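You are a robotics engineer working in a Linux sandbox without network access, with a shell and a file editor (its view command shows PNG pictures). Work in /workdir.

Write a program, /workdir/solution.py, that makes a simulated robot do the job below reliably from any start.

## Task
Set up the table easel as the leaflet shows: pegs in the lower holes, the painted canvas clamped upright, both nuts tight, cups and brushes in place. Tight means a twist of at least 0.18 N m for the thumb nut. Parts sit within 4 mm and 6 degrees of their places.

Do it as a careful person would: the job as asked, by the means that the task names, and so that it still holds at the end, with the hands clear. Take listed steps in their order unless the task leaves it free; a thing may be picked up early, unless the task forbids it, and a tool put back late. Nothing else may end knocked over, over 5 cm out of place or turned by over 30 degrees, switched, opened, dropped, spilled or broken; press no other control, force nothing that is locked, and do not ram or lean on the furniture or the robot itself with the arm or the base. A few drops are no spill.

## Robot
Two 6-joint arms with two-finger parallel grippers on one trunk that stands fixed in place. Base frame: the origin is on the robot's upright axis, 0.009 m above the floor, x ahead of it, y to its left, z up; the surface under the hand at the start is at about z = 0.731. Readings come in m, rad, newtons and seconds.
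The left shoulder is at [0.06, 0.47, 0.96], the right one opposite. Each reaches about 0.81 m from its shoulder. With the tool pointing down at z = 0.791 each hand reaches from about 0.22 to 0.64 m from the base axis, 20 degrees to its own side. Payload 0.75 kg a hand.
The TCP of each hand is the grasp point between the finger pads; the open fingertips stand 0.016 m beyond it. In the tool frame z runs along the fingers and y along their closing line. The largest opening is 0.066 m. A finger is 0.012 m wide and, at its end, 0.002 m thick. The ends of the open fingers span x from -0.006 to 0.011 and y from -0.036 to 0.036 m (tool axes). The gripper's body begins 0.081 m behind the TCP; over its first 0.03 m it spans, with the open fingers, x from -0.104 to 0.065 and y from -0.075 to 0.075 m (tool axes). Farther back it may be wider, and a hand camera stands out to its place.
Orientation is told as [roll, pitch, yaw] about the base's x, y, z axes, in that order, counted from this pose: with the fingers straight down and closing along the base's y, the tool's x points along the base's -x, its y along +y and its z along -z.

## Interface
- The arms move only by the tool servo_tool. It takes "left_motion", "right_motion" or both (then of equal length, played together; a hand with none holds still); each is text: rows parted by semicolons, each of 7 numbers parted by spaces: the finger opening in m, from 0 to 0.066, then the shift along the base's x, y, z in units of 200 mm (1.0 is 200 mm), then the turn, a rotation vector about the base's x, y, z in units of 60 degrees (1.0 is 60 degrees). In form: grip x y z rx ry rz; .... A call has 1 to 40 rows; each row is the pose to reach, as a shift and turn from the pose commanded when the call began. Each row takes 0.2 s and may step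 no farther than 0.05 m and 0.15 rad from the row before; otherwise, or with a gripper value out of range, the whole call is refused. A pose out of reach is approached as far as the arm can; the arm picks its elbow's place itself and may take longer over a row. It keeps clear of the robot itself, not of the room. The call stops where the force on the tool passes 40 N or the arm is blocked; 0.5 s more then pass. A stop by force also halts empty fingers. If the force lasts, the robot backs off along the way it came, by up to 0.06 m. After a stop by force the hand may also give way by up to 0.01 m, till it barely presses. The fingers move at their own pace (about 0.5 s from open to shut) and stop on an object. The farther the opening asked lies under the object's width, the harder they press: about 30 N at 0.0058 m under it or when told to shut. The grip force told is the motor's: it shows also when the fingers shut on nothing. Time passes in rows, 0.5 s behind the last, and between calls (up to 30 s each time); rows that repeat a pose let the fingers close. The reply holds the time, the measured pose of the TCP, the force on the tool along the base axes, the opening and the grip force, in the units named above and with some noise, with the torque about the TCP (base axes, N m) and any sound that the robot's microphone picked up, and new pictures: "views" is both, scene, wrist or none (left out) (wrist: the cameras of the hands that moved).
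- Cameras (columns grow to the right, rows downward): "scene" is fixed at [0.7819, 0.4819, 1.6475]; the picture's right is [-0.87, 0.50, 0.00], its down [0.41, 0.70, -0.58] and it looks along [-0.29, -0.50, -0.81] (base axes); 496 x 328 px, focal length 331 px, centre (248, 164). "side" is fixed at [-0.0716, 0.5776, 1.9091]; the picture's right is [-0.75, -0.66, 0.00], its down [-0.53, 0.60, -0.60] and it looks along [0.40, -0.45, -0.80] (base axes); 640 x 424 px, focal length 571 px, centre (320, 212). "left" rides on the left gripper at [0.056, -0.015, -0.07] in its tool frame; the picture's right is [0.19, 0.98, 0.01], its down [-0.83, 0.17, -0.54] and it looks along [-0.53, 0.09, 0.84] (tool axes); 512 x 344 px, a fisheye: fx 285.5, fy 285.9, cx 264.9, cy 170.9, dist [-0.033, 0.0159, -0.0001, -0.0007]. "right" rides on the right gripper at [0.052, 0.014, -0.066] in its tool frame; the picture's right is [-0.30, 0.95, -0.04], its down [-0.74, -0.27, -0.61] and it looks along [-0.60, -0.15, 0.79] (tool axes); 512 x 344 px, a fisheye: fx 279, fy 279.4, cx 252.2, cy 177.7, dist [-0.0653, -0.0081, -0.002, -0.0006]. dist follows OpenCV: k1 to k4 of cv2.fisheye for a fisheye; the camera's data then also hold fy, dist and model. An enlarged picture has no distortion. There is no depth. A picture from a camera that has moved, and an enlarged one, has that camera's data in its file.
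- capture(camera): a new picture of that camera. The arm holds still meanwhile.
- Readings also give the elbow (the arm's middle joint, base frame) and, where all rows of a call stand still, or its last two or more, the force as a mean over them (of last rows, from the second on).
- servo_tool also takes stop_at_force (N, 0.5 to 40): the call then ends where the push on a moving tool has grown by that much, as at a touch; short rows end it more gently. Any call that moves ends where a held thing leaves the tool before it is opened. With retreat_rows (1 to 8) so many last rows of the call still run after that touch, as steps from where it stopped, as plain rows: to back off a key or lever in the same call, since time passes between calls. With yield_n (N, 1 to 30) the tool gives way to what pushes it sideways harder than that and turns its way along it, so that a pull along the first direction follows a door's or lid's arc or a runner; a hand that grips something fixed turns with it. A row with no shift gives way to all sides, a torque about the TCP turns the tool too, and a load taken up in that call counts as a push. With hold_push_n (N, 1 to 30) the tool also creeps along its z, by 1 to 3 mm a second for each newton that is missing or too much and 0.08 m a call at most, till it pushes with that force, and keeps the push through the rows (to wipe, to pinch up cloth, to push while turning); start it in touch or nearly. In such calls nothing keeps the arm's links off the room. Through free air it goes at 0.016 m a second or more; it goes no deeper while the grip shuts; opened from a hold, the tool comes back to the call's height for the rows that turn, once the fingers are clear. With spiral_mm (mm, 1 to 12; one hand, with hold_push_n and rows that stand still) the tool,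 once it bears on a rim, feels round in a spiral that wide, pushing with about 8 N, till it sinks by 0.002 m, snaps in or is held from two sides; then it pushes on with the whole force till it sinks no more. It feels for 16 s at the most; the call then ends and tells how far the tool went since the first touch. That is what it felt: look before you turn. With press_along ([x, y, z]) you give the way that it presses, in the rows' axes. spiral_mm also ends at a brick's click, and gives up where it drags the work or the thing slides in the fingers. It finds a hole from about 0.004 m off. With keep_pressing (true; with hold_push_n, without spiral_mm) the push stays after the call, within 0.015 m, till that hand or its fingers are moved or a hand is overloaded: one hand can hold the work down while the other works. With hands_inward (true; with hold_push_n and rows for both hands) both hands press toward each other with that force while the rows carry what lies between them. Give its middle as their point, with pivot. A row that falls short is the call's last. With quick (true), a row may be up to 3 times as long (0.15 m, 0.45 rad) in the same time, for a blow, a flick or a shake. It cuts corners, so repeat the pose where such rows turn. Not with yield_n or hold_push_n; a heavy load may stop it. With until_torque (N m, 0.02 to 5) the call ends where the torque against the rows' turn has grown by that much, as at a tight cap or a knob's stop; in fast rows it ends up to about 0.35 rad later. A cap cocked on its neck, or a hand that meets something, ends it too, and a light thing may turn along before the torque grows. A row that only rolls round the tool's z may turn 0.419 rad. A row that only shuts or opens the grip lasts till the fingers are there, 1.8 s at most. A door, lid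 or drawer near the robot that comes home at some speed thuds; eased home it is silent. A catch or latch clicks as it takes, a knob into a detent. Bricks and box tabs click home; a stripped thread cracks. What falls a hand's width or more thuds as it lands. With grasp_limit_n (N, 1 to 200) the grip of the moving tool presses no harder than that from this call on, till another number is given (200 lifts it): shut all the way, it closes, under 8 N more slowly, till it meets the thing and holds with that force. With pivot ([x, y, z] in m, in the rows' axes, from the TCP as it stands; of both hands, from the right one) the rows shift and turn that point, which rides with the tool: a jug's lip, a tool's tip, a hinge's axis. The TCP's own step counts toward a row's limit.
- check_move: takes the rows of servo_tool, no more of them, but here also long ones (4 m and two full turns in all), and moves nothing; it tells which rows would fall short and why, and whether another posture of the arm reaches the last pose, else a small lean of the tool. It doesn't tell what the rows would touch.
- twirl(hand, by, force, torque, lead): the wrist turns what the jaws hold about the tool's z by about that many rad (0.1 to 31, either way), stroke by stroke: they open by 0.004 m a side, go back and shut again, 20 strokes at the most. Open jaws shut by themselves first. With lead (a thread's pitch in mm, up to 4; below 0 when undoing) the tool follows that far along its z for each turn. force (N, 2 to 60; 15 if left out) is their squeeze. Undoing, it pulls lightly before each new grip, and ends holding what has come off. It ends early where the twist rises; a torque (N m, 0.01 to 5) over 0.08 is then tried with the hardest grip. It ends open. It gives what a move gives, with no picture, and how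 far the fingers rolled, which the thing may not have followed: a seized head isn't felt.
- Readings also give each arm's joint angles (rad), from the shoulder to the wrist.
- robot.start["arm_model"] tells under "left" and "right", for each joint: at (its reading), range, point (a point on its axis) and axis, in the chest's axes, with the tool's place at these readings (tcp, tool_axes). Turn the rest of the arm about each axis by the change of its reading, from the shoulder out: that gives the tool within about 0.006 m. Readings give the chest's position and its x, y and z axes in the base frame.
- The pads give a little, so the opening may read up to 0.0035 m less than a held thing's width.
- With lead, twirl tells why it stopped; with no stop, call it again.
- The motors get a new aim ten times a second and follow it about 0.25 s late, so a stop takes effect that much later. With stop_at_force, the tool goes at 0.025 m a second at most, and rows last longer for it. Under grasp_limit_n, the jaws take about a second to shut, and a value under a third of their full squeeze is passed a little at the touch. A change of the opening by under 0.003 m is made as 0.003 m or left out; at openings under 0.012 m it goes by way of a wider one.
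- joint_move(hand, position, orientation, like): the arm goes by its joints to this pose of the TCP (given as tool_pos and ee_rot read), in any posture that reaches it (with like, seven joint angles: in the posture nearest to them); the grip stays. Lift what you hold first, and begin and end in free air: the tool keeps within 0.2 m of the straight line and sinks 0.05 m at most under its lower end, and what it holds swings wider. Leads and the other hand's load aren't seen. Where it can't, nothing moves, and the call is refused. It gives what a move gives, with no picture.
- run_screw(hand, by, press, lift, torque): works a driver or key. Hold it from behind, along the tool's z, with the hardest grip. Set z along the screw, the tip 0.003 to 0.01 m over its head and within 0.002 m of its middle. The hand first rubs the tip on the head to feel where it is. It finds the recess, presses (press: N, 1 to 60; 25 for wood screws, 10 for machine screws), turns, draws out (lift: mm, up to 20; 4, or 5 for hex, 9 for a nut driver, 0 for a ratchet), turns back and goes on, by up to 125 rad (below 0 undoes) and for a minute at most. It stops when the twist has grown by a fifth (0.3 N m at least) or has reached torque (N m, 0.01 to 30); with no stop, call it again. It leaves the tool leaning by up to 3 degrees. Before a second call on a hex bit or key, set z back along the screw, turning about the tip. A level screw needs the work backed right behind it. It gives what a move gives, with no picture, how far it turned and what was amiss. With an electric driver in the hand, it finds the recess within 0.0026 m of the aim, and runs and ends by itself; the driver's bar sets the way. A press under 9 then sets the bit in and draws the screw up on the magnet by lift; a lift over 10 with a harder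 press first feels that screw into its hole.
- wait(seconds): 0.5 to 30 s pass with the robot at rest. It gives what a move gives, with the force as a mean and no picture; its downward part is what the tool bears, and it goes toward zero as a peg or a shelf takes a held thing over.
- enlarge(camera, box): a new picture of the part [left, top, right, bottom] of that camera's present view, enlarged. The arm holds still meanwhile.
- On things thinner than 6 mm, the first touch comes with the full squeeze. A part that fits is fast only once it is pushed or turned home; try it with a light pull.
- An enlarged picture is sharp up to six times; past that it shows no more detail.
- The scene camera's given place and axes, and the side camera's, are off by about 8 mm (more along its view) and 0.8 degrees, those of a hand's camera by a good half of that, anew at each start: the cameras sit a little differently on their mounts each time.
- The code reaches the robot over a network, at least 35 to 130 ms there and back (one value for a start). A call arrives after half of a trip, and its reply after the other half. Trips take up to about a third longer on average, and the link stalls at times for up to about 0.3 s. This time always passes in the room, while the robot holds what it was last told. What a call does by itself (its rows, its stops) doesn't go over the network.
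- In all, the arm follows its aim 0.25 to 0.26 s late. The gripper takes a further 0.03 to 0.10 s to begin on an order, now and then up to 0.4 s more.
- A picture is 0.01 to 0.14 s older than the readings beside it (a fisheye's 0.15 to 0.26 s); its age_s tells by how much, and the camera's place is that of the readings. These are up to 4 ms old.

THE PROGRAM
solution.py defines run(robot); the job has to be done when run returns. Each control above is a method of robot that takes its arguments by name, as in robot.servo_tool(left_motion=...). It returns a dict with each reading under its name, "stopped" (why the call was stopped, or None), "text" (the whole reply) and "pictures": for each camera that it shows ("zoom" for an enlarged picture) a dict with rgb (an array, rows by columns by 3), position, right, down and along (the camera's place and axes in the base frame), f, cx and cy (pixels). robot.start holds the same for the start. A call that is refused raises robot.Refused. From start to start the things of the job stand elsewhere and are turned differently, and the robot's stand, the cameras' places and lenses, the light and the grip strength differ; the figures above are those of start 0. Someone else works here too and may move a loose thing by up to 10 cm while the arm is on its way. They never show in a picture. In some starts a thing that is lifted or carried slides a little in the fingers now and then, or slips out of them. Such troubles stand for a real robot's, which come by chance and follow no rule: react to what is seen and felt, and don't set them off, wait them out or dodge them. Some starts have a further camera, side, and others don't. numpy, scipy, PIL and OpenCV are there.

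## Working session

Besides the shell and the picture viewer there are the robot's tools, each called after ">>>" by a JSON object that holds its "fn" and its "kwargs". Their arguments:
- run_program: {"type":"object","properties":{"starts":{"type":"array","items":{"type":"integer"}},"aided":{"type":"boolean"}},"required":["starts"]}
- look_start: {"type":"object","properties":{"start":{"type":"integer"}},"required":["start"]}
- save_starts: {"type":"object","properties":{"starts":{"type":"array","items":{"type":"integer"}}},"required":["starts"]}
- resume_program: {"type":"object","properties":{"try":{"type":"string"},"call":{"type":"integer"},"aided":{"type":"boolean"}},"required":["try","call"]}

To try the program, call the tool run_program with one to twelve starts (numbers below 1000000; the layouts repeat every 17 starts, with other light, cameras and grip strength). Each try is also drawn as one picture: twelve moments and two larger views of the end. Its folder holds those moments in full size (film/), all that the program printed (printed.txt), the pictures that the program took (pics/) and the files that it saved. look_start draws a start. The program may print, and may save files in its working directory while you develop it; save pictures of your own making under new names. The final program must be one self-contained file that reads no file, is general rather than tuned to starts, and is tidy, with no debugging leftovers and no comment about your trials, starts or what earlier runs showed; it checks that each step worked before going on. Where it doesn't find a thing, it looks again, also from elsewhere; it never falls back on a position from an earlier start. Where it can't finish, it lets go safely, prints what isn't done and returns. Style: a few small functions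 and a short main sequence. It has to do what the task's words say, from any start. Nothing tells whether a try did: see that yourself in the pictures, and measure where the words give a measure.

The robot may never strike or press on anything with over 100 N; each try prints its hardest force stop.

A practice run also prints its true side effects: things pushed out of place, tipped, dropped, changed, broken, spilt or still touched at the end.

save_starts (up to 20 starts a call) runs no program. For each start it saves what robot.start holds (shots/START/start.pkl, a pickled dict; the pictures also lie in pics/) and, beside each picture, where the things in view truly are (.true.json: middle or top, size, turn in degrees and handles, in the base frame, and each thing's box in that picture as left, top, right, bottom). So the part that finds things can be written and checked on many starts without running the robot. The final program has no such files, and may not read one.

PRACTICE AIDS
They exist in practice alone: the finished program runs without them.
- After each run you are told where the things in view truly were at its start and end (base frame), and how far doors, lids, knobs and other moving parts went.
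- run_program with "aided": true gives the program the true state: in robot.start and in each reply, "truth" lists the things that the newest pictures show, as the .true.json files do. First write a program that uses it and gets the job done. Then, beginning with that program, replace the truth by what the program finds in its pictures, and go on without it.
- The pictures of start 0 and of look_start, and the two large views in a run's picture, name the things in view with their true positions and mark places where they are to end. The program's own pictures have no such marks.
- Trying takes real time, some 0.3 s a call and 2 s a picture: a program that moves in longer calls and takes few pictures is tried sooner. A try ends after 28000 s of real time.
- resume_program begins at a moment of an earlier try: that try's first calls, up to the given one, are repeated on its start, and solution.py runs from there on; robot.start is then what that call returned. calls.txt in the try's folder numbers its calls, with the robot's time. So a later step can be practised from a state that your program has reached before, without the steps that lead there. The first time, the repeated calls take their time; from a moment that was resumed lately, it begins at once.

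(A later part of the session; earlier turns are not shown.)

```bash
cd /workdir; cat src/f_bench.py
```

```text
# ---------------------------------------------------------------- the bench

class Trouble(Exception):
    """A step did not work out."""


TABLE_GUESS = 0.742
OVERVIEWS = [((0.36, 0.10, 0.42), (0.40, 0.0)), ((0.30, 0.08, 0.40), (0.33, -0.03)), ((0.38, 0.16, 0.40), (0.46, 0.03))]


def slab(low, high, at=np.eye(4)):
    return Thing("furniture", Shape().solid(np.divide(low, MM), np.divide(high, MM)), at)


def surroundings(mat):
    """What stands round the mat: the table, the wall, a cloth and the leaflet."""
    return [slab((-0.21, -0.7, -0.3), (0.7, 0.9, -0.006), mat), slab((-0.8, -1, -0.3), (0.7, -0.65, 1), mat),
            slab((0.16, -0.7, -0.1), (0.45, -0.42, 0.1), mat),
            slab((0, -0.2, -0.1), (0.2, 0.27, 0.31), mat @ hinge(1, 25 * DEG, (0.185, 0, -0.006)))]


class Seat(Thing):
    """Where a part goes on the base. It comes down its own z by depth (mm); mark is what it has to meet."""

    def __init__(self, name, base, at, depth, mark=BASE, play=2.5, leans=(0,), aside=0, forces=(0, 10)):
        super().__init__(name, SHAPES[name], at)
        self.holder, self.depth, self.mark, self.play, self.leans = base, depth * MM, mark, play * MM, np.array(leans) * DEG
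        self.mark_name, self.forces = "base" if mark is BASE else "upright", forces
        self.seat, self.hover = self, np.array([0, -aside, depth + 14]) * MM
        self.risk = 4 if name == "peg" and not depth else 2     # of setting a part down here on its way

    def bears(self, part):
        """Whether the part lies in this seat."""
        limits = np.array([3 if part.name == "canvas" else 4.5, 4.5, 3.5]) * MM
        there = inverse(self.pose) @ part.pose
        return (abs(there[:3, 3]) < limits).all() and there[2, 2] > np.cos(6 * DEG)


def mm(x, y, z, axes=None):
    return pose(np.array([x, y, z]) * MM, axes)


def leaflet_steps(base):
    feet = [socket @ mm(0, 0, SOCKET_FLOOR) for socket in SOCKETS]
    middle = feet[0] @ mm(60, 0, 0)
    posts = [Shape().join(SHAPES["upright"], foot) for foot in feet]
    both = Shape().join(posts[0], np.eye(4)).join(posts[1], np.eye(4))
    peg = mm(0, 9, PEG_HOLES[0], turn(X * 90 * DEG))
    return [*(Seat("upright", base, foot, 33.7, play=1.4, forces=(0, 10, 22)) for foot in feet),
            Seat("cross rail", base, middle @ mm(0, 0, 35.4), STUD_TIP - 35.4, both),
            *(Seat("peg", base, foot @ peg, 16, post, play=1.4, forces=(0,)) for foot, post in zip(feet, posts)),
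            Seat("ledge", base, middle @ mm(0, -10, 65.5), STUD_TIP - 65.5, both),
            Seat("canvas", base, middle @ mm(0, -14, 78.5), 7, both, leans=(2, 6, 10), aside=10, forces=(0,)),
            Seat("clamp", base, middle @ mm(0, -6.5, 172.5), STUD_TIP - 172.5, both),
            Seat("head rail", base, middle @ mm(0, 0, SHOULDER), STUD_TIP - SHOULDER, both),
            *(Seat("nut", base, foot @ mm(0, 0, STUD_TIP - 4), 4, post, play=1.4, forces=(0,)) for foot, post in zip(feet, posts)),
            *(Seat("cup", base, mm(*place, PLATE - CUP_DEPTH), CUP_DEPTH, play=1.4) for place in CUP_PLACES),
            *(Seat(name, base, mm(*place, PLATE - BRUSH_DEPTH), BRUSH_DEPTH, play=1.4) for name, place in BRUSH_PLACES.items())]


class Bench:
    """Both arms and what is known of the things before them."""

    def __init__(self, robot):
        reply = dict(robot.start)
        self.arms = [Arm(robot, name, reply) for name in ("left", "right")]
        self.floor = TABLE_GUESS
        self.unexplored = [slab((0.2, -1, 0), (1, 1, self.floor + 0.15)), slab((0.5, -1, 0), (1, 1, self.floor + 0.26)),
                           slab((0.15, -1, 0), (1, -0.56, 2))]
        self.furniture = [slab((-0.3, -0.7, 0), (0.175, 0.7, 0.838)), slab((-0.3, -0.7, 0), (0.13, 0.7, 1))]
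        self.base, self.mat = Thing("base", BASE, np.eye(4)), None
        self.things, self.sightings, self.last_seen = [], [], {}
        self.chance = np.random.default_rng(0)

    def other(self, arm):
        return self.arms[arm is self.arms[0]]

    def arm_for(self, thing):
        """The arm on a thing's side, with the other one out of its way."""
        arm = self.arms[int(thing.pose[1, 3] < 0)]
        self.park(self.other(arm))
        return arm

    def loads(self, arm):
        return [thing for thing in self.things if thing.holder is arm]

    def lose(self, part):
        self.last_seen[part.name] = carry(part.pose, part.shape.middle)
        self.things.remove(part)

    def hand(self, arm):
        """Spheres that fill the hand and what it holds."""
        loads = [placed(shape_beads(thing.shape), thing.local) for thing in self.loads(arm)]
        return np.vstack([hand_beads(arm, arm.opening)] + loads)

    def body(self, arm):
        return arm_beads(arm, arm.joints, hand_beads(arm, arm.reading("width")))

    def obstacles(self, arm):
        things = [thing for thing in self.things if thing.holder is not arm]
        return Obstacles(things + self.furniture + self.unexplored, self.body(self.other(arm)))

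    def round_about(self, part):
        return Obstacles([thing for thing in self.things if thing is not part] + self.furniture)

    def free_spots(self, part):
        """Places on the mat away from everything but the part, the roomiest first."""
        spots = carry(self.mat.pose, np.mgrid[-150:151:15, -375:376:15, 0:1].reshape(3, -1).T * MM)
        room = Obstacles([thing for thing in self.things if thing is not part]).gap(np.insert(spots + Z * 0.03, 3, 0, 1)[:, None])
        level = cdist(spots, carry(self.mat.pose, MAT.rows[MAT.rows[:, 2] > 0.01, :3])).min(1) > 0.03
        return spots[[k for k in np.argsort(-room) if level[k] and room[k] > 0.035]]

    def stands(self, part):
        """Places where a small part can be set down to be taken anew."""
        if part.name not in SMALL:
            return []
        holes = [Seat("peg", self.base, mm(*place, PLATE - BRUSH_DEPTH), BRUSH_DEPTH) for place in BRUSH_PLACES.values() if part.name == "peg"]
        plate = [Seat(part.name, self.base, mm(x, y, PLATE), 0) for x in (0, -78, 90) for y in (-56, 56)]
        spots = self.free_spots(part)
        mat = [Seat(part.name, None, pose(spot), 0) for y in (0, -0.15, 0.15) for spot in spots[abs(spots[:, 1] - y) < 0.08][:1]]
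        return holes + plate + mat

    def go(self, arm, goal):
        """Move through free air. A load is kept back from the table's edge if that can be done."""
        obstacles, hand = self.obstacles(arm), self.hand(arm)

        def gaps(joints, loads=()):
            over_mat = [inverse(self.mat.pose) @ arm.tool_at(joints) @ load.local @ pose(load.shape.middle) for load in loads]
            return np.stack([obstacles.gap(arm_beads(arm, joints, hand))] + [at[:, 0, 3] + 0.13 for at in over_mat], 1)

        path = route(arm, goal, functools.partial(gaps, loads=self.loads(arm)), self.chance) or route(arm, goal, gaps, self.chance)
        if not path or not arm.travel(path):
            raise Trouble(f"the {arm.name} arm did not get through")

    def park(self, arm):
        joints = arm.solve(pose((0.27, 0.04 + 0.48 * arm.side, self.floor + 0.34), TOOL_DOWN))
        if abs(joints - arm.joints).max() > 0.3:
            self.go(arm, joints)

    def overview(self, arm):
        """Wide pictures of the middle of the table, from high up."""
        self.park(self.other(arm))
        views = []
        for eye, target in OVERVIEWS:
            mirror, up = np.array([1, arm.side, 1]), Z * self.floor
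            self.go(arm, arm.solve(sighting_pose(arm, eye * mirror + up, np.r_[target, 0] * mirror + up)))
            views.append(arm.picture())
        return views

    def zoom(self, arm, points):
        arm.lens.pose = arm.pose @ arm.mount
        view = arm.picture(box_around(arm.lens, points))
        for sphere in self.body(self.other(arm)):
            radius = 1.2 * view.focus[0] * sphere[3] / norm(sphere[:3] - view.pose[:3, 3])
            cv2.circle(view.free, np.clip(view.pixels(sphere[:3]), -9999, 9999).astype(int).tolist(), int(radius), 0, -1)
        if self.mat:
            self.balance(view)
        return view

    def balance(self, view):
        """Take the mat's colour, as this camera shows it, as the view's measure for colours."""
        places = carry(self.mat.pose, np.mgrid[-160:161:8, -390:391:8, 0:1].reshape(3, -1).T * MM)
        pixels = view.pixels(places[Obstacles(self.things).gap(np.insert(places, 3, 0, 1)[:, None]) > 0.015])
        pixels = pixels[view.shows(pixels)]
        if len(pixels) > 300:
            view.arm.casts.append(np.median(chroma(sample(view.blurred(1), pixels)), 0))
        view.cast = np.median(view.arm.casts or [view.cast], 0)

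    def look(self, arm, points, subjects=(), earlier=(), steep=0.4):
        """An enlarged picture of some points, from a place with a free sight that differs from the earlier views'."""
        target, count = points.mean(0), 6000
        outward = unit(self.chance.normal(size=(count, 3)) + 2 * steep * Z)
        far = 0.13 + 0.26 * self.chance.uniform(size=count) ** 2
        eyes = target + outward * (far[:, None] + 0.4 * norm(np.ptp(points, axis=0)))
        joints = arm.solve(sighting_pose(arm, eyes, target, self.chance.uniform(-np.pi, np.pi, count)))
        cost = norm((joints - arm.joints) * (1, 1, 1, 0.4, 0.5, 0.3)) + 25 * np.maximum(far - 0.2, 0)
        cost += 8 * np.maximum(steep - outward[:, 2], 0) / (1.4 - steep)
        for view in earlier:
            cost += 4 * (outward @ unit(view.pose[:3, 3] - target)) ** 4
        near = np.flatnonzero(leeway(joints) > 0.08)
        near = near[cost[near].argsort()]
        near = near[self.obstacles(arm).gap(arm_beads(arm, joints[near], self.hand(arm))) > 0.025][:120]
        if not len(near):
            raise Trouble(f"the {arm.name} camera has no place to look from")
        rays = points[:, None] + np.geomspace(0.06, 1, 16)[:, None] * (eyes[near, None, None] - points[:, None])
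        covers = Obstacles([thing for thing in self.things if thing not in subjects] + self.furniture, self.body(self.other(arm)))
        hidden = (covers.gap(np.insert(rays, 3, 0, -1)) < 2 * MM).mean(1)
        self.go(arm, joints[near[(cost[near] + 6 * hidden).argmin()]])
        return self.zoom(arm, points)

    def look_twice(self, arm, points, subjects):
        first = self.look(arm, points, subjects)
        return [first, self.look(arm, points, subjects, [first])]

    def refit(self, thing, views, spread, about=None, reach=5 * MM, tries=1, slides=()):
        """Fit a thing anew in some views, with the other things as what may hide it.

        Further guesses come from the slides (poses in its own frame) and, while the fit is poor, from chance."""
        covers = [(other.shape, other.pose) for other in self.things
                  if other is not thing and norm(other.pose[:3, 3] - thing.pose[:3, 3]) < 0.3] + [(MAT, shifted(self.mat.pose, -Z * 2 * MM))]
        about = thing.pose if about is None else about
        fit_from = functools.partial(Fit, views, thing.shape, spread=spread, frame=about, covers=covers, reach=reach, slack=1)

        def worth(fit):
            return fit.merit - 0.01 * norm(twist_to(np.eye(4), inverse(about) @ fit.pose @ inverse(thing.pose) @ about) / spread)

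        best = max((fit_from(thing.pose @ slide) for slide in [np.eye(4), *slides]), key=worth)
        for attempt in range(1, tries):
            if best.support > 0.76:
                break
            start, share = (thing.pose, 1) if attempt % 2 else (best.pose, 0.5)
            step = self.chance.normal(size=6) * spread * 1.5 * (self.chance.uniform(size=6) < share)
            guess = about @ nudged(np.eye(4), step) @ inverse(about) @ start
            best = max(best, fit_from(fit_from(guess, reach=2 * reach).pose), key=worth)
        return best

    def register(self, views, seat, part):
        """Shift the views' cameras so that each sees the seat's mark just where the model has it."""
        covers = [(thing.shape, thing.pose) for thing in self.things if thing is part or thing.name != seat.mark_name]
        for view in views:
            fit = Fit([view], seat.mark, self.base.pose, [0.002, 0.002, 0.0005] + [1e-4] * 3, view.pose, covers, 4 * MM)
            if fit.support > 0.4:
                view.pose = shifted(view.pose, self.base.pose[:3, 3] - fit.pose[:3, 3])
            trust = fit.knowledge[:3, :3] * (fit.support > 0.4) + np.eye(3) / (1.5 * MM) ** 2
            view.doubt = np.linalg.inv(trust) + np.eye(3) * (np.interp(fit.support, (0.4, 0.75), (1.2, 0.3)) * MM) ** 2

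    def find_base(self, arm):
        """Make sure where the base stands now."""
        for attempt in range(3):
            view = self.look(arm, self.base.corners(0.02 + 0.04 * attempt) * (1, 1, 0) + Z * (self.floor + 0.03), [self.base])
            fit = self.refit(self.base, [view], ON_TABLE)
            if fit.support < 0.6:
                found = search_base(view, self.base.pose[:3, 3], 0.13, yaw_of(self.base.pose) + np.arange(-30, 31, 2) * DEG)
                self.base.pose = flat_pose(*found.pose[:2, 3], self.base.pose[2, 3], yaw_of(found.pose))
                fit = self.refit(self.base, [view], ON_TABLE)
            if fit.support > 0.6:
                self.base.pose = fit.pose
                return
        raise Trouble("the base is not to be seen")

    def sight_base(self, view, span):
        """Fit the base in a view and keep the result for the calibration."""
        fit = search_base(view, self.base.pose[:3, 3], span, yaw_of(self.base.pose) + np.arange(-6, 7, 2) * DEG)
        if fit.support > 0.62 and fit.count > 330:
            self.sightings.append((view, inverse(view.pose) @ fit.pose, fit.knowledge))

    def calibrate(self):
        self.base.pose = calibrate(self.arms, self.sightings, self.base.pose)
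        self.floor = self.base.pose[2, 3] - FEET * MM
        for view, _, _ in self.sightings:
            view.pose = view.arm.camera_for(view.told_joints)

    def varied_postures(self, arm, count):
        """Postures that differ as much as they can and all show the base."""
        chance, target = np.random.default_rng(1), carry(self.base.pose, (0, 0, 0.03))
        tools = [sighting_pose(arm, target + unit(chance.normal(size=3) * 0.8 + Z) * chance.uniform(0.28, 0.33),
                               target + self.base.pose[:3, 0] * chance.uniform(-0.04, 0.04), chance.uniform(-np.pi, np.pi))
                 for _ in range(1500)]
        joints = arm.solve([tool for tool in tools if tool[2, 2] < -0.3])
        joints = joints[leeway(joints) > 0.1]
        joints = joints[self.obstacles(arm).gap(arm_beads(arm, joints, self.hand(arm))) > 0.04]
        chosen, weights = [arm.joints], (2, 2, 2, 1, 1.5, 0.5)
        for _ in range(count):
            chosen.append(joints[cdist(joints * weights, np.array(chosen) * weights).min(1).argmax()])
        return sorted(chosen[1:], key=lambda q: q[5])

    def survey(self):
        """Find the base, and calibrate the arms by looking at it from many sides."""
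        views = self.overview(self.arms[0]) + self.overview(self.arms[1])
        fit = max((search_base(view, np.array([0.45, 0, self.floor]), 0.25, np.arange(0, 360, 3) * DEG)
                   for view in views[::2]), key=lambda fit: fit.support ** 2 * min(fit.count, 600))
        self.base.pose = fit.pose
        for view in views:
            self.sight_base(view, 0.06)
        self.calibrate()
        corners = np.array([(x, y, 0.02) for x in (-0.15, 0.15) for y in (-0.08, 0.08)])
        for arm in self.arms[::-1]:
            self.park(self.other(arm))
            for joints in self.varied_postures(arm, 5):
                self.go(arm, joints)
                self.sight_base(self.zoom(arm, carry(self.base.pose, corners)), 0.03)
                self.calibrate()
        self.furnish([view for view, _, _ in self.sightings])

    def furnish(self, views):
        fit = search_mat(views, np.r_[self.base.pose[:2, 3], self.floor])
        if fit.support < 0.4:
            raise Trouble("the project board is not to be seen")
        self.mat, self.things = Thing("mat", MAT, fit.pose), [self.base]
        self.furniture = [self.mat] + self.furniture + surroundings(fit.pose)
        self.unexplored = [slab((-0.2, -0.6, 0), (0.4, 0.5, 0.125), fit.pose), slab((0.02, -0.2, 0), (0.4, 0.25, 0.24), fit.pose)]
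        for view in views * 2:
            self.balance(view)

    def scan(self, places):
        """Overlapping pictures of the table round some places, from above."""
        views = []
        for place in sorted(places, key=lambda place: -place[1]):
            square = slab((-0.11, -0.11, 0), (0.11, 0.11, 0), pose((*place, self.floor + 0.02)))
            views.append(self.look(self.arm_for(square), square.corners(0), self.things + self.furniture, views[-1:], steep=0.93))
        return views
```

```bash
cd /workdir; cat src/h_skills.py
```

```text
# ---------------------------------------------------------------- handling

IN_HAND = [0.003, 0.001, 0.003, 0.003, 0.15, 0.003]
SHIFT_ONLY = [0.002] * 3 + [0.002] * 3
GRIP_FORCE = {"cup": 15, "canvas": 25}
LOOSE_GRIP = 7                  # a tighter one may wedge an upright in its holder
SLIDES = [mm(*step) for size in (6, -6, 13, -13) for step in ((0, 0, size), (size, 0, 0))]
PROBES = {"upright": 2, "canvas": 2, "peg": 4}      # tries at a seat before looking anew: these parts may swivel in the fingers
PUSH = 0.06                     # how far a part is swept at a time
EMPTY = 3 * MM                  # shut fingers that are nearer than this hold nothing


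def round_point(centre, radius):
    return centre + np.vstack([np.eye(3), -np.eye(3)]) * radius


def update(bench, part, views, spread, **options):
    """Fit a part anew, unless the views show next to nothing of it."""
    fit = bench.refit(part, views, spread, **options)
    if fit.support > 0.5:
        part.pose = fit.pose
    elif fit.count > 25:
        raise Trouble(f"the {part.name} is not where it should be")


def update_hold(bench, part, views):
    """See how a part sits in the fingers, in which it may have slid. If that stays unclear, lay it down to take it anew."""
    arm = part.holder
    check_hold(arm, part)
    try:
        update(bench, part, views + [arm.picture()], IN_HAND, about=arm.pose @ pose(PAD), tries=24, slides=SLIDES)
    except Trouble:
        if part.failures > 1:
            lay_down(bench, arm, part)
            part.tumbled = True
        raise


def holds(arm, width):
    return width - 0.005 < arm.reading("width") < width + 0.01


def take(bench, arm, part, grip, at):
    """Close the fingers on a part. at is the pose that it has in this grip."""
    turned = inverse(part.pose) @ at
    arm.opening = grip.opening
    if part.holder not in bench.arms:
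        bench.park(bench.other(arm))
    bench.go(arm, arm.solve(at @ grip.tool @ STAND_OFF))
    update(bench, part, [bench.zoom(arm, part.corners(0.012))], SHIFT_ONLY)
    shift = carry(inverse(at @ grip.tool) @ part.pose @ turned @ grip.tool, PAD) - PAD
    goal = at @ grip.tool @ pose(np.clip(shift / MM, (-1.5, -3, -1), (1.5, 3, 1)) * MM)
    arm.slide(shifted(goal @ pose(-Z * 0.004), Z * MM))
    arm.settle(goal, goal[:3, 2], PAD, 0.8 * MM, tries=4)
    giver, force = part.holder, GRIP_FORCE.get(part.name, 200)
    arm.grip(0, grasp_limit_n=LOOSE_GRIP if part.name == "upright" and not giver else force)
    if not holds(arm, grip.width) or not (giver in bench.arms or lift(arm, shifted(goal, part.way_out()), force)):
        let_go(arm, grip.opening)
        raise Trouble(f"the fingers did not get the {part.name}")
    part.holder, part.local, part.seat = arm, inverse(grip.tool), None
    if giver in bench.arms:
        let_go(giver)
        bench.park(giver)
    check_hold(arm, part)


def lift(arm, goal, force):
    """Tells whether what the hand holds came free."""
    arm.slide(goal)
    arm.grip(0, grasp_limit_n=force)
    return norm(twist_to(arm.pose, goal)[:3]) < 0.015


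def let_go(arm, opening=None):
    arm.relax()
    arm.grip(opening or min(float(arm.reading("width")) + RELEASE + 1 * MM, WIDE_OPEN))
    arm.slide(arm.pose @ STAND_OFF)


def check_hold(arm, part):
    if arm.reading("width") < EMPTY:
        raise Trouble(f"the {part.name} has slipped from the fingers")


def line_up(bench, arm, part, seat, at):
    """Bring the part before its seat, and let the other hand's camera measure the one against the other."""
    other = bench.other(arm)
    at = inverse(bench.base.pose) @ at
    bench.find_base(other)
    at = bench.base.pose @ at
    bench.park(other)
    bench.go(arm, arm.solve(shifted(at, seat.pose[:3, :3] @ seat.hover) @ inverse(part.local)))
    mouth = seat.pose @ pose(Z * (seat.depth + 0.008))
    points = np.vstack([round_point(carry(mouth, (x, 0, 0)), 0.028) for x in ((-0.06, 0.06) if part.name in RAILS + ("canvas",) else (0,))])
    views = bench.look_twice(other, points, [part] + [thing for thing in bench.things if thing.name == seat.mark_name])
    update_hold(bench, part, views)
    views.append(bench.zoom(arm, points))
    bench.register(views, seat, part)
    update(bench, part, views, SHIFT_ONLY, reach=3 * MM)
    bench.park(other)
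    return at


class Descent:
    """A held part's way into its seat. Places are told in the seat's axes, from where the part is to end."""

    def __init__(self, arm, part, seat, at):
        self.arm, self.part, self.seat, self.at = arm, part, seat, at
        self.axes = seat.pose[:3, :3]

    @property
    def place(self):
        return (self.part.pose[:3, 3] - self.at[:3, 3]) @ self.axes

    @property
    def entered(self):
        return self.seat.depth - self.place[2]

    def tool(self, aside, height):
        return shifted(self.at, self.axes @ np.r_[aside, height]) @ inverse(self.part.local)

    def move(self, aside, height, force=0, step=0.004):
        self.arm.bear(-self.axes[:, 2] * force, self.part.pose[:3, 3])
        self.arm.slide(self.tool(aside, height), step)
        check_hold(self.arm, self.part)
        return self.place[2]

    def poise(self, aside, height):
        """Tells whether the part got there unhindered."""
        self.move(aside, height + 4 * MM)
        self.arm.settle(self.tool(aside, height), -self.axes[:, 2], self.part.local[:3, 3], 0.45 * self.seat.play)
        return self.place[2] < height + 3 * MM

    def sink(self, aside, force=0):
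        """Go down in stages for as long as the part follows. Tells whether it got to the bottom."""
        while self.place[2] > -1 * MM:
            before = self.place[2]
            stage = 0.016 if 0.02 < before < self.seat.depth - 0.03 else 0.007
            height = np.clip(before - stage, -4 * MM, self.seat.depth - 4 * MM)
            if before - self.move(aside, height, force) < 2 * MM or self.entered < 1.5 * MM:
                break
        return self.place[2] < min(3 * MM, 1.5 * MM + self.seat.depth / 4) or not self.seat.depth

    def run(self):
        """Where the part catches, lift it a little and try to one side."""
        height = self.seat.depth
        for aside in search_pattern(self.seat.play, PROBES.get(self.part.name, 7), 137 * self.part.failures):
            if not self.poise(aside, height + 3 * MM) and self.seat.depth:
                break
            for force in self.seat.forces:
                if self.sink(aside, force):
                    return
                if self.entered < 5 * MM:
                    break
            height = self.place[2] if self.entered > 5 * MM else self.seat.depth
        self.move(self.place[:2], self.seat.depth + 5 * MM, step=0.01)
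        self.move(self.seat.hover[:2], self.seat.hover[2])
        raise Trouble(f"the {self.part.name} sticks")


def search_pattern(step, count, start=0):
    """Places in a plane: the middle, then round it."""
    angles = (start + np.array([0, 120, 240, 180, 300, 60][:count - 1])) * DEG
    return np.vstack([(0, 0), step * np.c_[np.cos(angles), np.sin(angles)]])


def set_down(bench, arm, part, seat, at):
    if seat.depth:
        at = line_up(bench, arm, part, seat, at)
    else:
        bench.go(arm, arm.solve(shifted(at, seat.hover) @ inverse(part.local)))
    Descent(arm, part, seat, at).run()
    part.holder, part.local, part.seat = seat.holder, seat.local, seat
    let_go(arm)


def misplacement(bench, arm, part, seat):
    """How far the part is seen to lie from its seat, in the seat's axes."""
    for enough in (0.66, 0.58, 0.5):
        views = bench.look_twice(arm, part.corners(0.018), [part])
        bench.register(views, seat, part)
        fit = bench.refit(part, views, LOOSE, tries=16, slides=SLIDES)
        if fit.support > enough:
            part.pose = fit.pose
            return carry(inverse(seat.pose), fit.pose[:3, 3])
        bench.find_base(arm)
    bench.lose(part)
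    raise Trouble(f"the {part.name} has not stayed in its place")


def confirm(bench, arm, part, seat):
    """See that the part is in its seat. If it seems not to be, the base may have shifted."""
    for last in (False, True):
        misplacement(bench, arm, part, seat)
        if seat.bears(part):
            part.local, part.fitted = seat.local, True
            return
        seen = part.pose
        bench.find_base(arm)
        part.pose = seen if last else seat.pose
    raise Trouble(f"the {part.name} does not sit right")


def lay_down(bench, arm, part, away_from=Z):
    """Put a held part on a free spot of the mat within easy reach, standing as usual if the hand can do that."""
    obstacles, above = bench.round_about(part), pose(Z * 0.04)
    turns = hinge(2, bench.chance.permutation(12) * 30 * DEG)
    spots = sorted(bench.free_spots(part)[::4], key=lambda spot: (norm(spot - away_from) < 0.14, norm(spot - arm.shoulder) > 0.53))
    choices = np.vstack([pose(spot) @ turns @ lie @ spin for lie in lies(part.name) for spin in spins(part.name, 4) for spot in spots])
    choices = choices[obstacles.gap(placed(shape_beads(part.shape), pose(Z * 0.016) @ choices)) > 8 * MM]
    tools = choices @ inverse(part.local)
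    series = pose(Z * 3 * MM) @ np.stack([above @ tools, tools, tools @ STAND_OFF], 1)
    costs = strain(arm, series, obstacles, arm.reading("width") + ROOM)
    if not np.isfinite(costs).any():
        raise Trouble(f"there is no room to lay the {part.name} down")
    tool = tools[np.maximum(costs, 1.2).argmin()]
    bench.go(arm, arm.solve(above @ tool))
    arm.slide(shifted(tool, Z * 8 * MM))
    arm.slide(shifted(tool, -Z * MM), 0.003)
    part.pass_to(None)
    let_go(arm)


def move_aside(bench, thing, place):
    """Move a loose thing away from a place. Tells whether a hand could do that."""
    options = []
    for arm in bench.arms:
        grips = usable_grips(arm, thing.name, thing.fallen)
        options += [(cost + grip.cost, arm, grip, inverse(thing.pose) @ at)
                    for grip, cost, at in zip(grips, *pick_costs(arm, grips, thing, bench.round_about(thing)))]
    cost, arm, grip, turned = min(options, key=lambda option: option[0])
    if np.isfinite(cost):
        locate(bench, thing)
        take(bench, arm, thing, grip, thing.pose @ turned)
        lay_down(bench, arm, thing, place)
    return np.isfinite(cost)


def pushes(bench, part, count=5000):
    """Series of tool poses that push a part along the table, and how poor a place each brings it to."""
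    spheres, chance = placed(shape_beads(part.shape), part.pose), bench.chance
    steps = hinge(2, np.arange(24) * 15 * DEG)[:, :, 0] * PUSH
    swept = spheres + (0, 0, 0.012, 0) + steps[:, None, None] * np.array([0.25, 0.5, 0.75, 1])[:, None, None]
    ends = carry(part.pose, part.shape.middle) + steps[:, :3]
    room = Obstacles([thing for thing in bench.things if thing is not part]).gap(swept[:, -1])
    far = cdist(ends, [arm.shoulder for arm in bench.arms]).min(1)
    costs = 40 * (np.maximum(far, 0.5) - np.minimum(room, 0.06) - 3 * np.minimum(carry(inverse(bench.mat.pose), ends)[:, 0], -0.1))
    costs[bench.round_about(part).gap(swept).min(1) < 0] += 5
    way, touch = chance.integers(24, size=count), chance.choice(spheres[:, :3], count)
    tools = np.tile(np.eye(4), (count, 1, 1))
    tools[:, :3, :3] = facing(chance.normal(size=(count, 3)) * (0.8, 0.8, 0) - Z, chance.normal(size=(count, 3)))
    tools[:, :3, 3] = touch - tools[:, :3, :3] @ PAD
    tools[:, 2, 3] = carry(part.pose, part.shape.rows[:, :3])[:, 2].min() + 4 * MM - (tools[:, 2, :3] @ FINGERTIP.T).min(1)
    series = np.stack([tools] * 5, 1)
    series[..., :3, 3] += steps[way, None, :3] * np.array([[-0.5], [-0.5], [0.2], [0.9], [0.8]]) + np.outer([1, 0, 0, 0, 1], Z * 0.04)
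    clear = Obstacles([part]).gap(placed(hand_beads(bench.arms[0], 0), series[:, 1])) > 4 * MM
    return series[clear], (costs[way] + 400 * abs(np.cross(ends[way] - touch, steps[way, :3])[:, 2]))[clear]


def sweep(bench, part):
    """With shut fingers, push a part toward more room and easier reach. Tells whether a hand could do that."""
    series, costs = pushes(bench, part)
    costs = costs + [strain(arm, series, bench.round_about(part), 0) for arm in bench.arms]
    if not np.isfinite(costs).any():
        return False
    side, best = np.unravel_index(costs.argmin(), costs.shape)
    arm, tools = bench.arms[side], series[best]
    bench.park(bench.other(arm))
    arm.grip(0)
    bench.go(arm, arm.solve(tools[0]))
    for tool in tools[1:]:
        arm.slide(tool, 0.005)
    part.pose = shifted(part.pose, PUSH * unit(tools[3, :3, 3] - tools[2, :3, 3]))
    arm.opening = WIDE_OPEN / 2
    return True


def make_room(bench, part):
    """Get a part that is hard to take to a better place, or move the loose thing that stands most in the way."""
    def gap(thing):
        return Obstacles([thing]).gap(np.r_[place + Z * 0.08, 0][None])

    place = part.pose[:3, 3]
    if part.fallen and (move_aside(bench, part, place) or sweep(bench, part)):
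        return
    loose = [thing for thing in bench.things if not thing.holder and thing not in (part, bench.base) and gap(thing) < 0.09]
    if not any(move_aside(bench, thing, place) for thing in sorted(loose, key=gap)) and (part.holder or not sweep(bench, part)):
        raise Trouble(f"no hand can get the {part.name} to its place")


def recover(bench):
    """After a mishap, take note of what the hands have lost."""
    for arm in bench.arms:
        if arm.reading("width") < EMPTY:
            for part in bench.loads(arm):
                bench.lose(part)
            arm.opening = WIDE_OPEN / 2


def fetch(bench, part, seat):
    """Take the part, and pass it on or set it down and take it anew, till a hand holds it fit for its seat."""
    for attempt in range(9):
        if part.holder not in bench.arms:
            locate(bench, part)
        plan = Plan(bench, part, seat)
        arm, grip = plan.holds[plan.first]
        goal, at = plan.moves.get(plan.first, (None, None))
        if np.isinf(plan.cost) and part.holder in bench.arms:
            lay_down(bench, part.holder, part)
        elif np.isinf(plan.cost) or part.fallen and plan.cost > 9 + 2 * attempt:
            make_room(bench, part)
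        elif part.holder is not arm:
            take(bench, arm, part, grip, plan.picks[plan.first])
        elif goal is seat:
            return arm, at
        elif isinstance(goal, Seat):
            set_down(bench, arm, part, goal, at)
        else:
            taker, grip = plan.holds[goal]
            bench.park(taker)
            bench.go(arm, arm.solve(at @ inverse(part.local)))
            update_hold(bench, part, bench.look_twice(taker, part.corners(0.012), [part]))
            take(bench, taker, part, grip, part.pose)
    raise Trouble(f"the {part.name} won't sit right in the hand")
```

```bash
cd /workdir; cat src/e_plan.py src/ee_grips.py
```

```text
# ---------------------------------------------------------------- keeping clear

class Thing:
    """Something in the room. It goes along with its holder: a hand, or the part it is fitted to."""

    def __init__(self, name, shape, at):
        self.name, self.shape, self.holder, self.local = name, shape, None, at
        self.seat, self.fitted, self.tumbled, self.failures = None, False, False, 0

    @property
    def pose(self):
        return self.holder.pose @ self.local if self.holder else self.local

    @pose.setter
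    def pose(self, at):
        self.local = inverse(self.holder.pose) @ at if self.holder else at

    @property
    def fallen(self):
        return not self.holder and bool(self.pose[2, 2] < 0.9)

    def pass_to(self, holder):
        at, self.holder = self.pose, holder
        self.pose = at

    def way_out(self):
        """The shift that lifts it clear of where it rests."""
        return carry(self.seat.pose, self.seat.hover) - self.pose[:3, 3] if self.seat else Z * 0.04

    def corners(self, margin=0.006):
        signs = np.array([(x, y, z) for x in (-1, 1) for y in (-1, 1) for z in (-1, 1)])
        points = np.vstack([carry(middle, signs * half) for middle, half in self.shape.boxes])
        return carry(self.pose, np.where(signs < 0, points.min(0) - margin, points.max(0) + margin))


def beads(*strings):
    """Spheres (x, y, z, radius) strung between pairs of spheres given in mm."""
    spheres = []
    for first, last in strings:
        count = int(norm(np.subtract(last, first)[:3]) / (first[3] + last[3]) * 2.2) + 2
        spheres.append(np.linspace(first, last, count if first != last else 1))
    return np.vstack(spheres) * MM


FOREARM_BEADS = beads(((0, 0, 0, 45), (0, 0, 170, 30)))
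FORK_BEADS = beads(((0, 0, -95, 42), (0, 0, -55, 46)), ((0, 0, 0, 40),) * 2)
WRIST_BEADS = beads(((0, 0, 28, 40), (0, 0, 55, 40)))
PALM_BEADS = beads(((-22, 0, -113, 23), (-2, 0, -113, 23)), ((-9, -67, -86, 14), (-9, 67, -86, 14)),
                   ((9, -67, -86, 14), (9, 67, -86, 14)), ((-30, 0, -93, 11),) * 2, ((22, -15, -94, 11), (22, 15, -94, 11)),
                   ((-73, -12, -121, 16), (-73, 12, -121, 16)), ((-96, -13, -110, 16), (-96, 13, -110, 16)))
FINGER_BEADS = beads(((-4, 1.5, 13.5, 2.8), (-16, 11, -28, 10)), ((7, 1.5, 13.5, 2.8), (16, 11, -28, 10)),
                     ((1.5, 1.5, 13.5, 2.8),) * 2, ((-16, 15, -42, 14), (18, 15, -42, 14)), ((-10, 16, -62, 15), (10, 16, -62, 15)))


def hand_beads(arm, opening):
    finger = FINGER_BEADS + (0, opening / 2, 0, 0)
    camera = np.r_[arm.told_mount[:3, 3] - Z * 14 * MM, 13 * MM]
    return np.vstack([PALM_BEADS, camera, finger, finger * (1, -1, 1, 1)])


def shape_beads(shape):
    """Spheres that fill a shape."""
    spheres = []
    for middle, half in shape.boxes:
        radius = max(half.min(), 4 * MM)
        spans = [np.linspace(-1, 1, int(np.ceil(h / radius))) * max(h - radius, 0) for h in half]
        centres = carry(middle, np.stack(np.meshgrid(*spans), -1).reshape(-1, 3))
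        spheres.append(np.c_[centres, np.full(len(centres), 1.3 * radius)])
    return np.vstack(spheres)


def placed(spheres, poses):
    centres = spheres[:, :3] @ np.swapaxes(poses[..., :3, :3], -1, -2) + poses[..., None, :3, 3]
    return np.concatenate([centres, np.broadcast_to(spheres[:, 3:], centres.shape[:-1] + (1,))], -1)


def arm_beads(arm, joints, hand):
    return np.concatenate([placed(spheres, poses) for spheres, poses in
                           zip((FOREARM_BEADS, FORK_BEADS, WRIST_BEADS, hand), links(joints, arm.shoulder))], -2)


class Obstacles:
    """Boxes and spheres to keep clear of."""

    def __init__(self, things, spheres=np.zeros((0, 4))):
        boxes = [(thing.pose @ middle, half) for thing in things for middle, half in thing.shape.boxes]
        self.frames = np.array([inverse(middle)[:3] for middle, _ in boxes], np.float32)
        self.halves = np.array([half for _, half in boxes], np.float32)
        self.spheres = spheres

    def gap(self, spheres):
        """The least distance to any obstacle, for each set of spheres."""
        if spheres.size > 200000 and len(spheres) > 1:
            return np.concatenate([self.gap(some) for some in np.array_split(spheres, 2)])
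        flat = spheres.reshape(-1, 4).astype(np.float32)
        centres, squares = flat[:, :3].T.copy(), np.ones(len(flat), np.float32)
        for frame, half in zip(self.frames, self.halves):
            beyond = np.maximum(abs(frame[:, :3] @ centres + frame[:, 3:]) - half[:, None], 0)
            squares = np.minimum(squares, (beyond * beyond).sum(0))
        nearest = np.sqrt(squares)
        if len(self.spheres):
            nearest = np.minimum(nearest, (cdist(flat[:, :3], self.spheres[:, :3]) - self.spheres[:, 3]).min(1))
        return (nearest - flat[:, 3]).reshape(spheres.shape[:-1]).min(-1)


def route(arm, goal, gaps, chance, margin=0.02):
    """A short list of joint values that leads to the goal. gaps(joints) tells the distances that have to stay open."""
    start = arm.joints
    ends = np.array([start, goal])
    end_gaps, end_tools = gaps(ends), arm.tool_at(ends)[:, :3, 3]

    def free_share(a, b):
        joints = np.linspace(a, b, int(abs(b - a).max() / 0.03) + 2)
        away = norm(arm.tool_at(joints)[:, None, :3, 3] - end_tools)
        needed = np.minimum(margin, (end_gaps - 0.002 + 0.12 * away[..., None]).min(1))
        return np.cumprod((gaps(joints) >= needed).all(1)).mean()

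    def grow(tree, guess):
        for path in (tree[0], min(tree, key=lambda path: norm(path[-1] - guess))):
            share = free_share(path[-1], guess)
            if share == 1:
                tree.append(path + [guess])
                return True
        if share * norm(guess - path[-1]) > 0.2:
            tree.append(path + [path[-1] + 0.7 * share * (guess - path[-1])])
        return False

    def shortened(path):
        onward = next((k for k in range(len(path) - 1, 1, -1) if free_share(path[0], path[k]) == 1), 1)
        return [path[onward]] + shortened(path[onward:]) if path[1:] else []

    if free_share(start, goal) == 1:
        return [goal]
    trees = [[start]], [[goal]]
    for attempt in range(1500):
        spread = 0.15 + attempt / 700
        guess = start + (goal - start) * chance.uniform(-0.1, 1.1) + spread * chance.normal(size=6) * (0.6, 0.6, 0.6, 1, 1, 1)
        guess = np.clip(guess - (0, 0.8 * spread, 0, 0, 0, 0), LOWEST, HIGHEST)
        if grow(trees[0], guess) & grow(trees[1], guess):
            return shortened(trees[0][-1] + trees[1][-1][-2::-1])
    return None


def facing(direction, hint):
    """Axes whose z is the direction and whose x is as near to the hint as it can be."""
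    z = unit(direction)
    y = unit(np.cross(z, hint))
    return np.stack([np.cross(y, z), y, z], -1)


def sighting_pose(arm, eye, target, spin=0.0):
    """The tool's pose at which its camera stands at the eye and sees the target past the fingers."""
    tool = hinge(2, spin)
    tool[..., :3, :3] = facing(np.subtract(target, eye), (-1, 0, -0.2)) @ tool[..., :3, :3] @ FREE_SIGHT.T
    tool[..., :3, 3] = eye - tool[..., :3, :3] @ arm.mount[:3, 3]
    return tool


def box_around(view, points, least=90):
    """The square of a picture that holds these points."""
    pixels = np.clip(view.pixels(points), 0, view.size)
    side = np.clip(np.ptp(pixels, axis=0).max() + 12, least, view.size.min())
    corner = np.clip((pixels.min(0) + pixels.max(0) - side) / 2, 0, view.size - side)
    return np.r_[corner, corner + side]


# ---------------------------------------------------------------- choosing grips

PAD = np.array([1.5, 0, 13]) * MM       # where the fingers bear on a thing, in the tool's frame
FINGERTIP = np.array([(-6.5, 0, 16), (9.5, 0, 16)]) * MM
STAND_OFF = pose(-Z * 0.03)
ROOM, RELEASE = 0.013, 0.008            # how much wider than a thing the fingers open to take it, and to let it go


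class Grip:
    """A way to hold a part: the tool's pose in the part's frame, the width held and how awkward it is."""

    def __init__(self, tool, width, cost):
        self.tool, self.width, self.cost = tool, width, cost
        self.opening = min(width + ROOM, WIDE_OPEN)


def pinches(point, across, width, cost=0.0, deep=0.0, slant_cost=0.0, step=12):
    """Grips from all round on one spot of a part (mm). Slant is the tool's angle to the part's z."""
    grips = []
    for slant in np.arange(-180, 180, step) * DEG:
        along = turn(across * slant) @ (-Z if across[2] == 0 else X)
        for side in (across, -across):
            axes = np.stack([np.cross(side, along), side, along], 1)
            tool = pose(np.array(point) * MM - axes @ (PAD - Z * deep * MM), axes)
            grips.append(Grip(tool, width * MM, cost + slant_cost * abs(slant)))
    return grips


def rail_grips(end, width, height):
    """The less the fingers slant, the deeper they can reach without meeting the mat."""
    grips = [grip for x in (-end, -56, -30, 0, 30, 56, end) for grip in pinches((x, 0, height), Y, width, abs(x) / 220)]
    for grip in grips:
        slant = min(abs(grip.tool[0, 2]), 0.58)
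        grip.tool, grip.cost = grip.tool @ pose(Z * (3.2 - 5.5 * slant) * MM), grip.cost + 0.5 * slant
    return grips


def brush_grips(height):
    return [grip for z in (35, height - 46, height - 21) for grip in pinches((0, 0, z), Y, 12, z / 150, 4)]


def low_grips(heights, across, width, reach=5):
    """Grips on a stick that lies on the table: the fingertips go only so far (mm) past its axis."""
    grips = [grip for z in heights for grip in pinches((0, 0, z), across, width, 1.5) if abs(grip.tool[2, 2]) < 0.85]
    for grip in grips:
        down = unit(grip.tool[:3, 2] * (1, 1, 0))
        grip.tool = shifted(grip.tool, down * (reach * MM - (carry(grip.tool, FINGERTIP) @ down).max()))
    return grips


def edge_grips(*edges):
    """Grips on the top and bottom of a rail that lies on its side. An edge is its y and its thickness."""
    return [grip for x in (-40, 0, 40) for y, thick in edges for grip in pinches((x, y, thick / 2), Z, thick, 1.5, 2, step=18)]


GRIPS = {
    "upright": [grip for z in (70, 115, 160, 190) for across, width in ((X, 17.8), (Y, 13.8))
                for grip in pinches((0, 0, z), across, width, z / 150, 8)],
    "cross rail": rail_grips(78, 28, 9),
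    "ledge": rail_grips(78, 48, 9),
    "clamp": rail_grips(78, 44.8, 11),
    "head rail": rail_grips(70, 21.8, 8.7),
    "peg": [grip for z, cost in ((27, 0), (30, 0.4), (33, 1.2)) for grip in pinches((0, 0, z), Y, 14, cost, 2, 0.6, 6)],
    "canvas": [grip for x, z in ((-62, 88), (-36, 88), (0, 88), (36, 88), (62, 88), (-62, 50), (62, 50), (-62, 12), (62, 12))
               for grip in pinches((x, 0, z), Y, 12, abs(x) / 300, 4, step=10)],
    "nut": [grip for z, cost in ((10, 0), (12, 0.7)) for grip in pinches((0, 0, z), Y, 26.2, cost, 0, 0.3, 6)],
    "cup": pinches((0, 0, 27), Y, 33.6, deep=3, slant_cost=0.3),
    "yellow brush": brush_grips(101),
    "green brush": brush_grips(111),
    "blue brush": brush_grips(121),
}
FALLEN_GRIPS = {
    "upright": low_grips((75, 115, 170), X, 17.8) + low_grips((75, 115, 170), Y, 13.8, 7),
    "cross rail": edge_grips((-5, 13.9), (5, 13.9)),
    "ledge": edge_grips((-17, 20.8), (15, 13.9)),
    "clamp": edge_grips((-17, 19.9), (17, 19.9)),
    "head rail": edge_grips((-2, 11.9), (2, 11.9)),
    "peg": low_grips((25,), Y, 14) + pinches((0, 0, 7), X, 6, 2, 2, step=18),
    "nut": pinches((0, 0, 8), X, 26.2, 1.5, step=18),
    "cup": pinches((0, 0, 8), X, 33.6, 1.5, 3, step=18),
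    **dict.fromkeys(BRUSH_PLACES, low_grips((30, 55), Y, 12, 4.5)),
}
RAILS = ("cross rail", "ledge", "clamp", "head rail")
SMALL = ("peg", "nut", "cup")           # these are better set down and taken anew than passed from hand to hand
LOOKS_ALIKE = {"upright": 2, "cross rail": 2, "head rail": 2, "ledge": 1, "clamp": 1, "canvas": 1}


def spins(name, most=36):
    """The turns about a part's z that leave it as it was."""
    count = LOOKS_ALIKE.get(name, most)
    return hinge(2, np.arange(count) * 2 * np.pi / count)


def padded(hand):
    """The hand with some room round it, the more the farther from the fingertips."""
    return hand + np.outer(np.clip(0.06 * (PAD[2] - hand[:, 2]), 0, 0.005), (0, 0, 0, 1))


@functools.cache
def usable_grips(arm, name, fallen=False):
    part, grips = Obstacles([Thing(name, SHAPES[name], np.eye(4))]), GRIPS[name] + FALLEN_GRIPS.get(name, []) * fallen
    return [grip for grip in grips if part.gap(placed(padded(hand_beads(arm, grip.opening)), grip.tool)) > 2 * MM]


def strain(arm, tools, obstacles, opening):
    """How awkward each series of tool poses (last axis) is: infinite if out of reach or too near to something."""
    joints = arm.solve(tools)
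    spare = leeway(joints).min(-1)
    fine = (spare > 0.005) & (abs(np.diff(joints, axis=-2)).max((-1, -2)) < 1.2)
    gap = obstacles.gap(arm_beads(arm, joints[fine], padded(hand_beads(arm, opening)))).min(-1, initial=1)
    costs = np.full(spare.shape, np.inf)
    costs[fine] = 0.08 / (spare[fine] + 0.025) + np.interp(gap / MM, (-1, 1, 3, 12), (3.5, 0.6, 0.25, 0.05), left=np.inf)
    return costs


def best_poses(arm, grips, choices, extra, leave, room, obstacles):
    """For each grip the least cost of holding the part at one of its choices of pose, and that pose.

    leave holds the shifts by which the part comes or goes."""
    at = choices @ np.array([grip.tool for grip in grips])[:, None]
    series = np.stack([at @ STAND_OFF, at] + [pose(shift) @ at for shift in leave], 2)
    costs = strain(arm, series, obstacles, max(grip.width for grip in grips) + room) + extra
    best = costs.argmin(1)
    return costs.min(1), np.broadcast_to(choices, at.shape)[np.arange(len(grips)), best]


def seems_sunk(part, obstacles):
    """How far a part seems to lie below the top that bears it, through errors of sight."""
    points = carry(part.pose, part.shape.rows[:, :3])
    height = obstacles.gap(np.r_[points[points[:, 2].argmin()] + Z * 7 * MM, 0][None])
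    return np.interp(height / MM, (2, 4, 7), (0, 3, 0)) * MM


def pick_costs(arm, grips, part, obstacles):
    """A bar or plate that lies too far off may be taken askew: it comes round as the fingers close."""
    skews = [(0, 0)] + [(lean, 0) for lean in (-3, 3, -6, 6) if part.name in LOOKS_ALIKE]
    skews = np.array(skews + [(0, yaw) for yaw in (-10, 10, -19, 19, -28, 28) if part.name in RAILS]) * DEG
    choices = np.array([[nudged(at, np.r_[0, 0, 0, (at @ grip.tool)[:3, 0] * lean + Z * yaw], carry(at @ grip.tool, PAD))
                         for at in part.pose @ spins(part.name) for lean, yaw in skews] for grip in grips[:None if skews.any() else 1]])
    outmost = np.array([[abs(carry(grip.tool, PAD)[0]) > 0.065] for grip in grips])
    extra = np.resize(abs(skews) @ (2, 1), choices.shape[1]) * (15 + 30 * outmost)
    sunk = seems_sunk(part, obstacles)
    costs, poses = best_poses(arm, grips, pose(Z * sunk) @ choices, extra, [part.way_out()], ROOM, obstacles)
    return costs, pose(-Z * sunk) @ poses


def place_costs(arm, grips, seat, obstacles):
    leave = [seat.pose[:3, :3] @ seat.hover * share for share in (0.5, 1)]
    choices = np.array([seat.pose @ pose(axes=turn(X * lean)) @ spin for spin in spins(seat.name) for lean in seat.leans])
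    return best_poses(arm, grips, choices[None], np.resize(3 * np.abs(seat.leans), len(choices)), leave, RELEASE, obstacles)


def meeting_poses(bench, part):
    """Poses for a part between both hands: over the table, with room all round."""
    poses, spheres = np.tile(np.eye(4), (6000, 1, 1)), shape_beads(part.shape)
    chance = np.random.default_rng(part.failures)
    poses[:, :3, :3] = Rotation.random(len(poses), chance).as_matrix()
    places = chance.uniform((0.35, -0.1, 0.2), (0.42, 0.1, 0.42), (len(poses), 3)) + Z * bench.floor
    poses[:, :3, 3] = places - poses[:, :3, :3] @ spheres[:, :3].mean(0)
    return poses[bench.round_about(part).gap(placed(spheres[::3], poses)) > 0.06][:1000]


def meetings(arms, grips, poses, obstacles):
    """The pairs of grips with which both hands can hold a part in one of these poses: both indices, cost and pose."""
    costs, hands = [], []
    for arm, own in zip(arms, grips):
        tools = poses @ np.array([grip.tool for grip in own])[:, None]
        joints = arm.solve(tools)
        spare = np.minimum(leeway(joints), 1.9 - abs(joints[..., 3]))
        fine = (spare > 0.2) & (tools[..., 2, 2] < 0.3)
        fine[fine] = obstacles.gap(arm_beads(arm, joints[fine], PALM_BEADS[::4])) > 0.04
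        costs.append(np.where(fine, 0.1 / abs(spare), np.inf).astype(np.float32))
        hands.append([placed(np.vstack([padded(hand_beads(arm, grip.opening)), WRIST_BEADS - (0, 0, HAND, 0)]), grip.tool)
                      for grip in own])
    pairs, right_hands = [], np.array(hands[1])
    for i, left_hand in enumerate(hands[0]):
        both = costs[0][i] + costs[1]
        near = np.flatnonzero(np.isfinite(both.min(1)))
        pairs += [(i, len(hands[0]) + j, both[j].min() + 0.015 / gap, poses[both[j].argmin()])
                  for j, gap in zip(near, Obstacles([], left_hand).gap(right_hands[near])) if gap > 0.012]
    return pairs


class Plan:
    """For every grip of either hand, what it costs to get the part from there to its seat, and the next move.

    A move is a place, or the index of the other hand's grip, with the part's pose there."""

    def __init__(self, bench, part, seat):
        self.arms, self.obstacles = bench.arms, bench.round_about(part)
        self.grips = [list(usable_grips(arm, part.name, part.fallen)) for arm in self.arms]
        for arm, own in zip(self.arms, self.grips):
            if part.holder is arm:
                own.append(Grip(inverse(part.local), float(arm.reading("width")), np.inf))
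        self.holds = [(arm, grip) for arm, own in zip(self.arms, self.grips) for grip in own]
        self.awkward = np.array([grip.cost + 0.3 * bench.chance.uniform(0, part.failures) for _, grip in self.holds])
        if part.holder in self.arms:
            start = np.where(np.isinf(self.awkward), 0, np.inf)
        else:
            start, self.picks = self.for_all(pick_costs, part)
            start += self.awkward
        self.rest, self.moves = np.full(len(start), np.inf), {}
        self.add_place(seat, 0)
        onward = self.rest + self.awkward
        for stand in bench.stands(part):
            if (start + self.rest).min() > 2.5 + onward.min():
                self.add_place(stand, stand.risk + (self.for_all(pick_costs, stand)[0] + onward).min())
        if (start + self.rest).min() > (10 if part.name in SMALL else 3.5):
            self.add_handovers(meeting_poses(bench, part))
        self.first = (start + self.rest).argmin()
        self.cost = (start + self.rest).min()

    def for_all(self, costs_of, thing):
        each = [costs_of(arm, own, thing, self.obstacles) for arm, own in zip(self.arms, self.grips)]
        return [np.concatenate(column) for column in zip(*each)]

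    def offer(self, hold, cost, move):
        if cost < self.rest[hold]:
            self.rest[hold], self.moves[hold] = cost, move

    def add_place(self, place, then):
        if np.isfinite(then):
            for hold, (cost, at) in enumerate(zip(*self.for_all(place_costs, place))):
                self.offer(hold, cost + then, (place, at))

    def add_handovers(self, poses):
        for left, right, cost, at in meetings(self.arms, self.grips, poses, self.obstacles) * 2:
            for giver, taker in ((left, right), (right, left)):
                self.offer(giver, 2 + cost + self.awkward[taker] + self.rest[taker], (taker, at))
```

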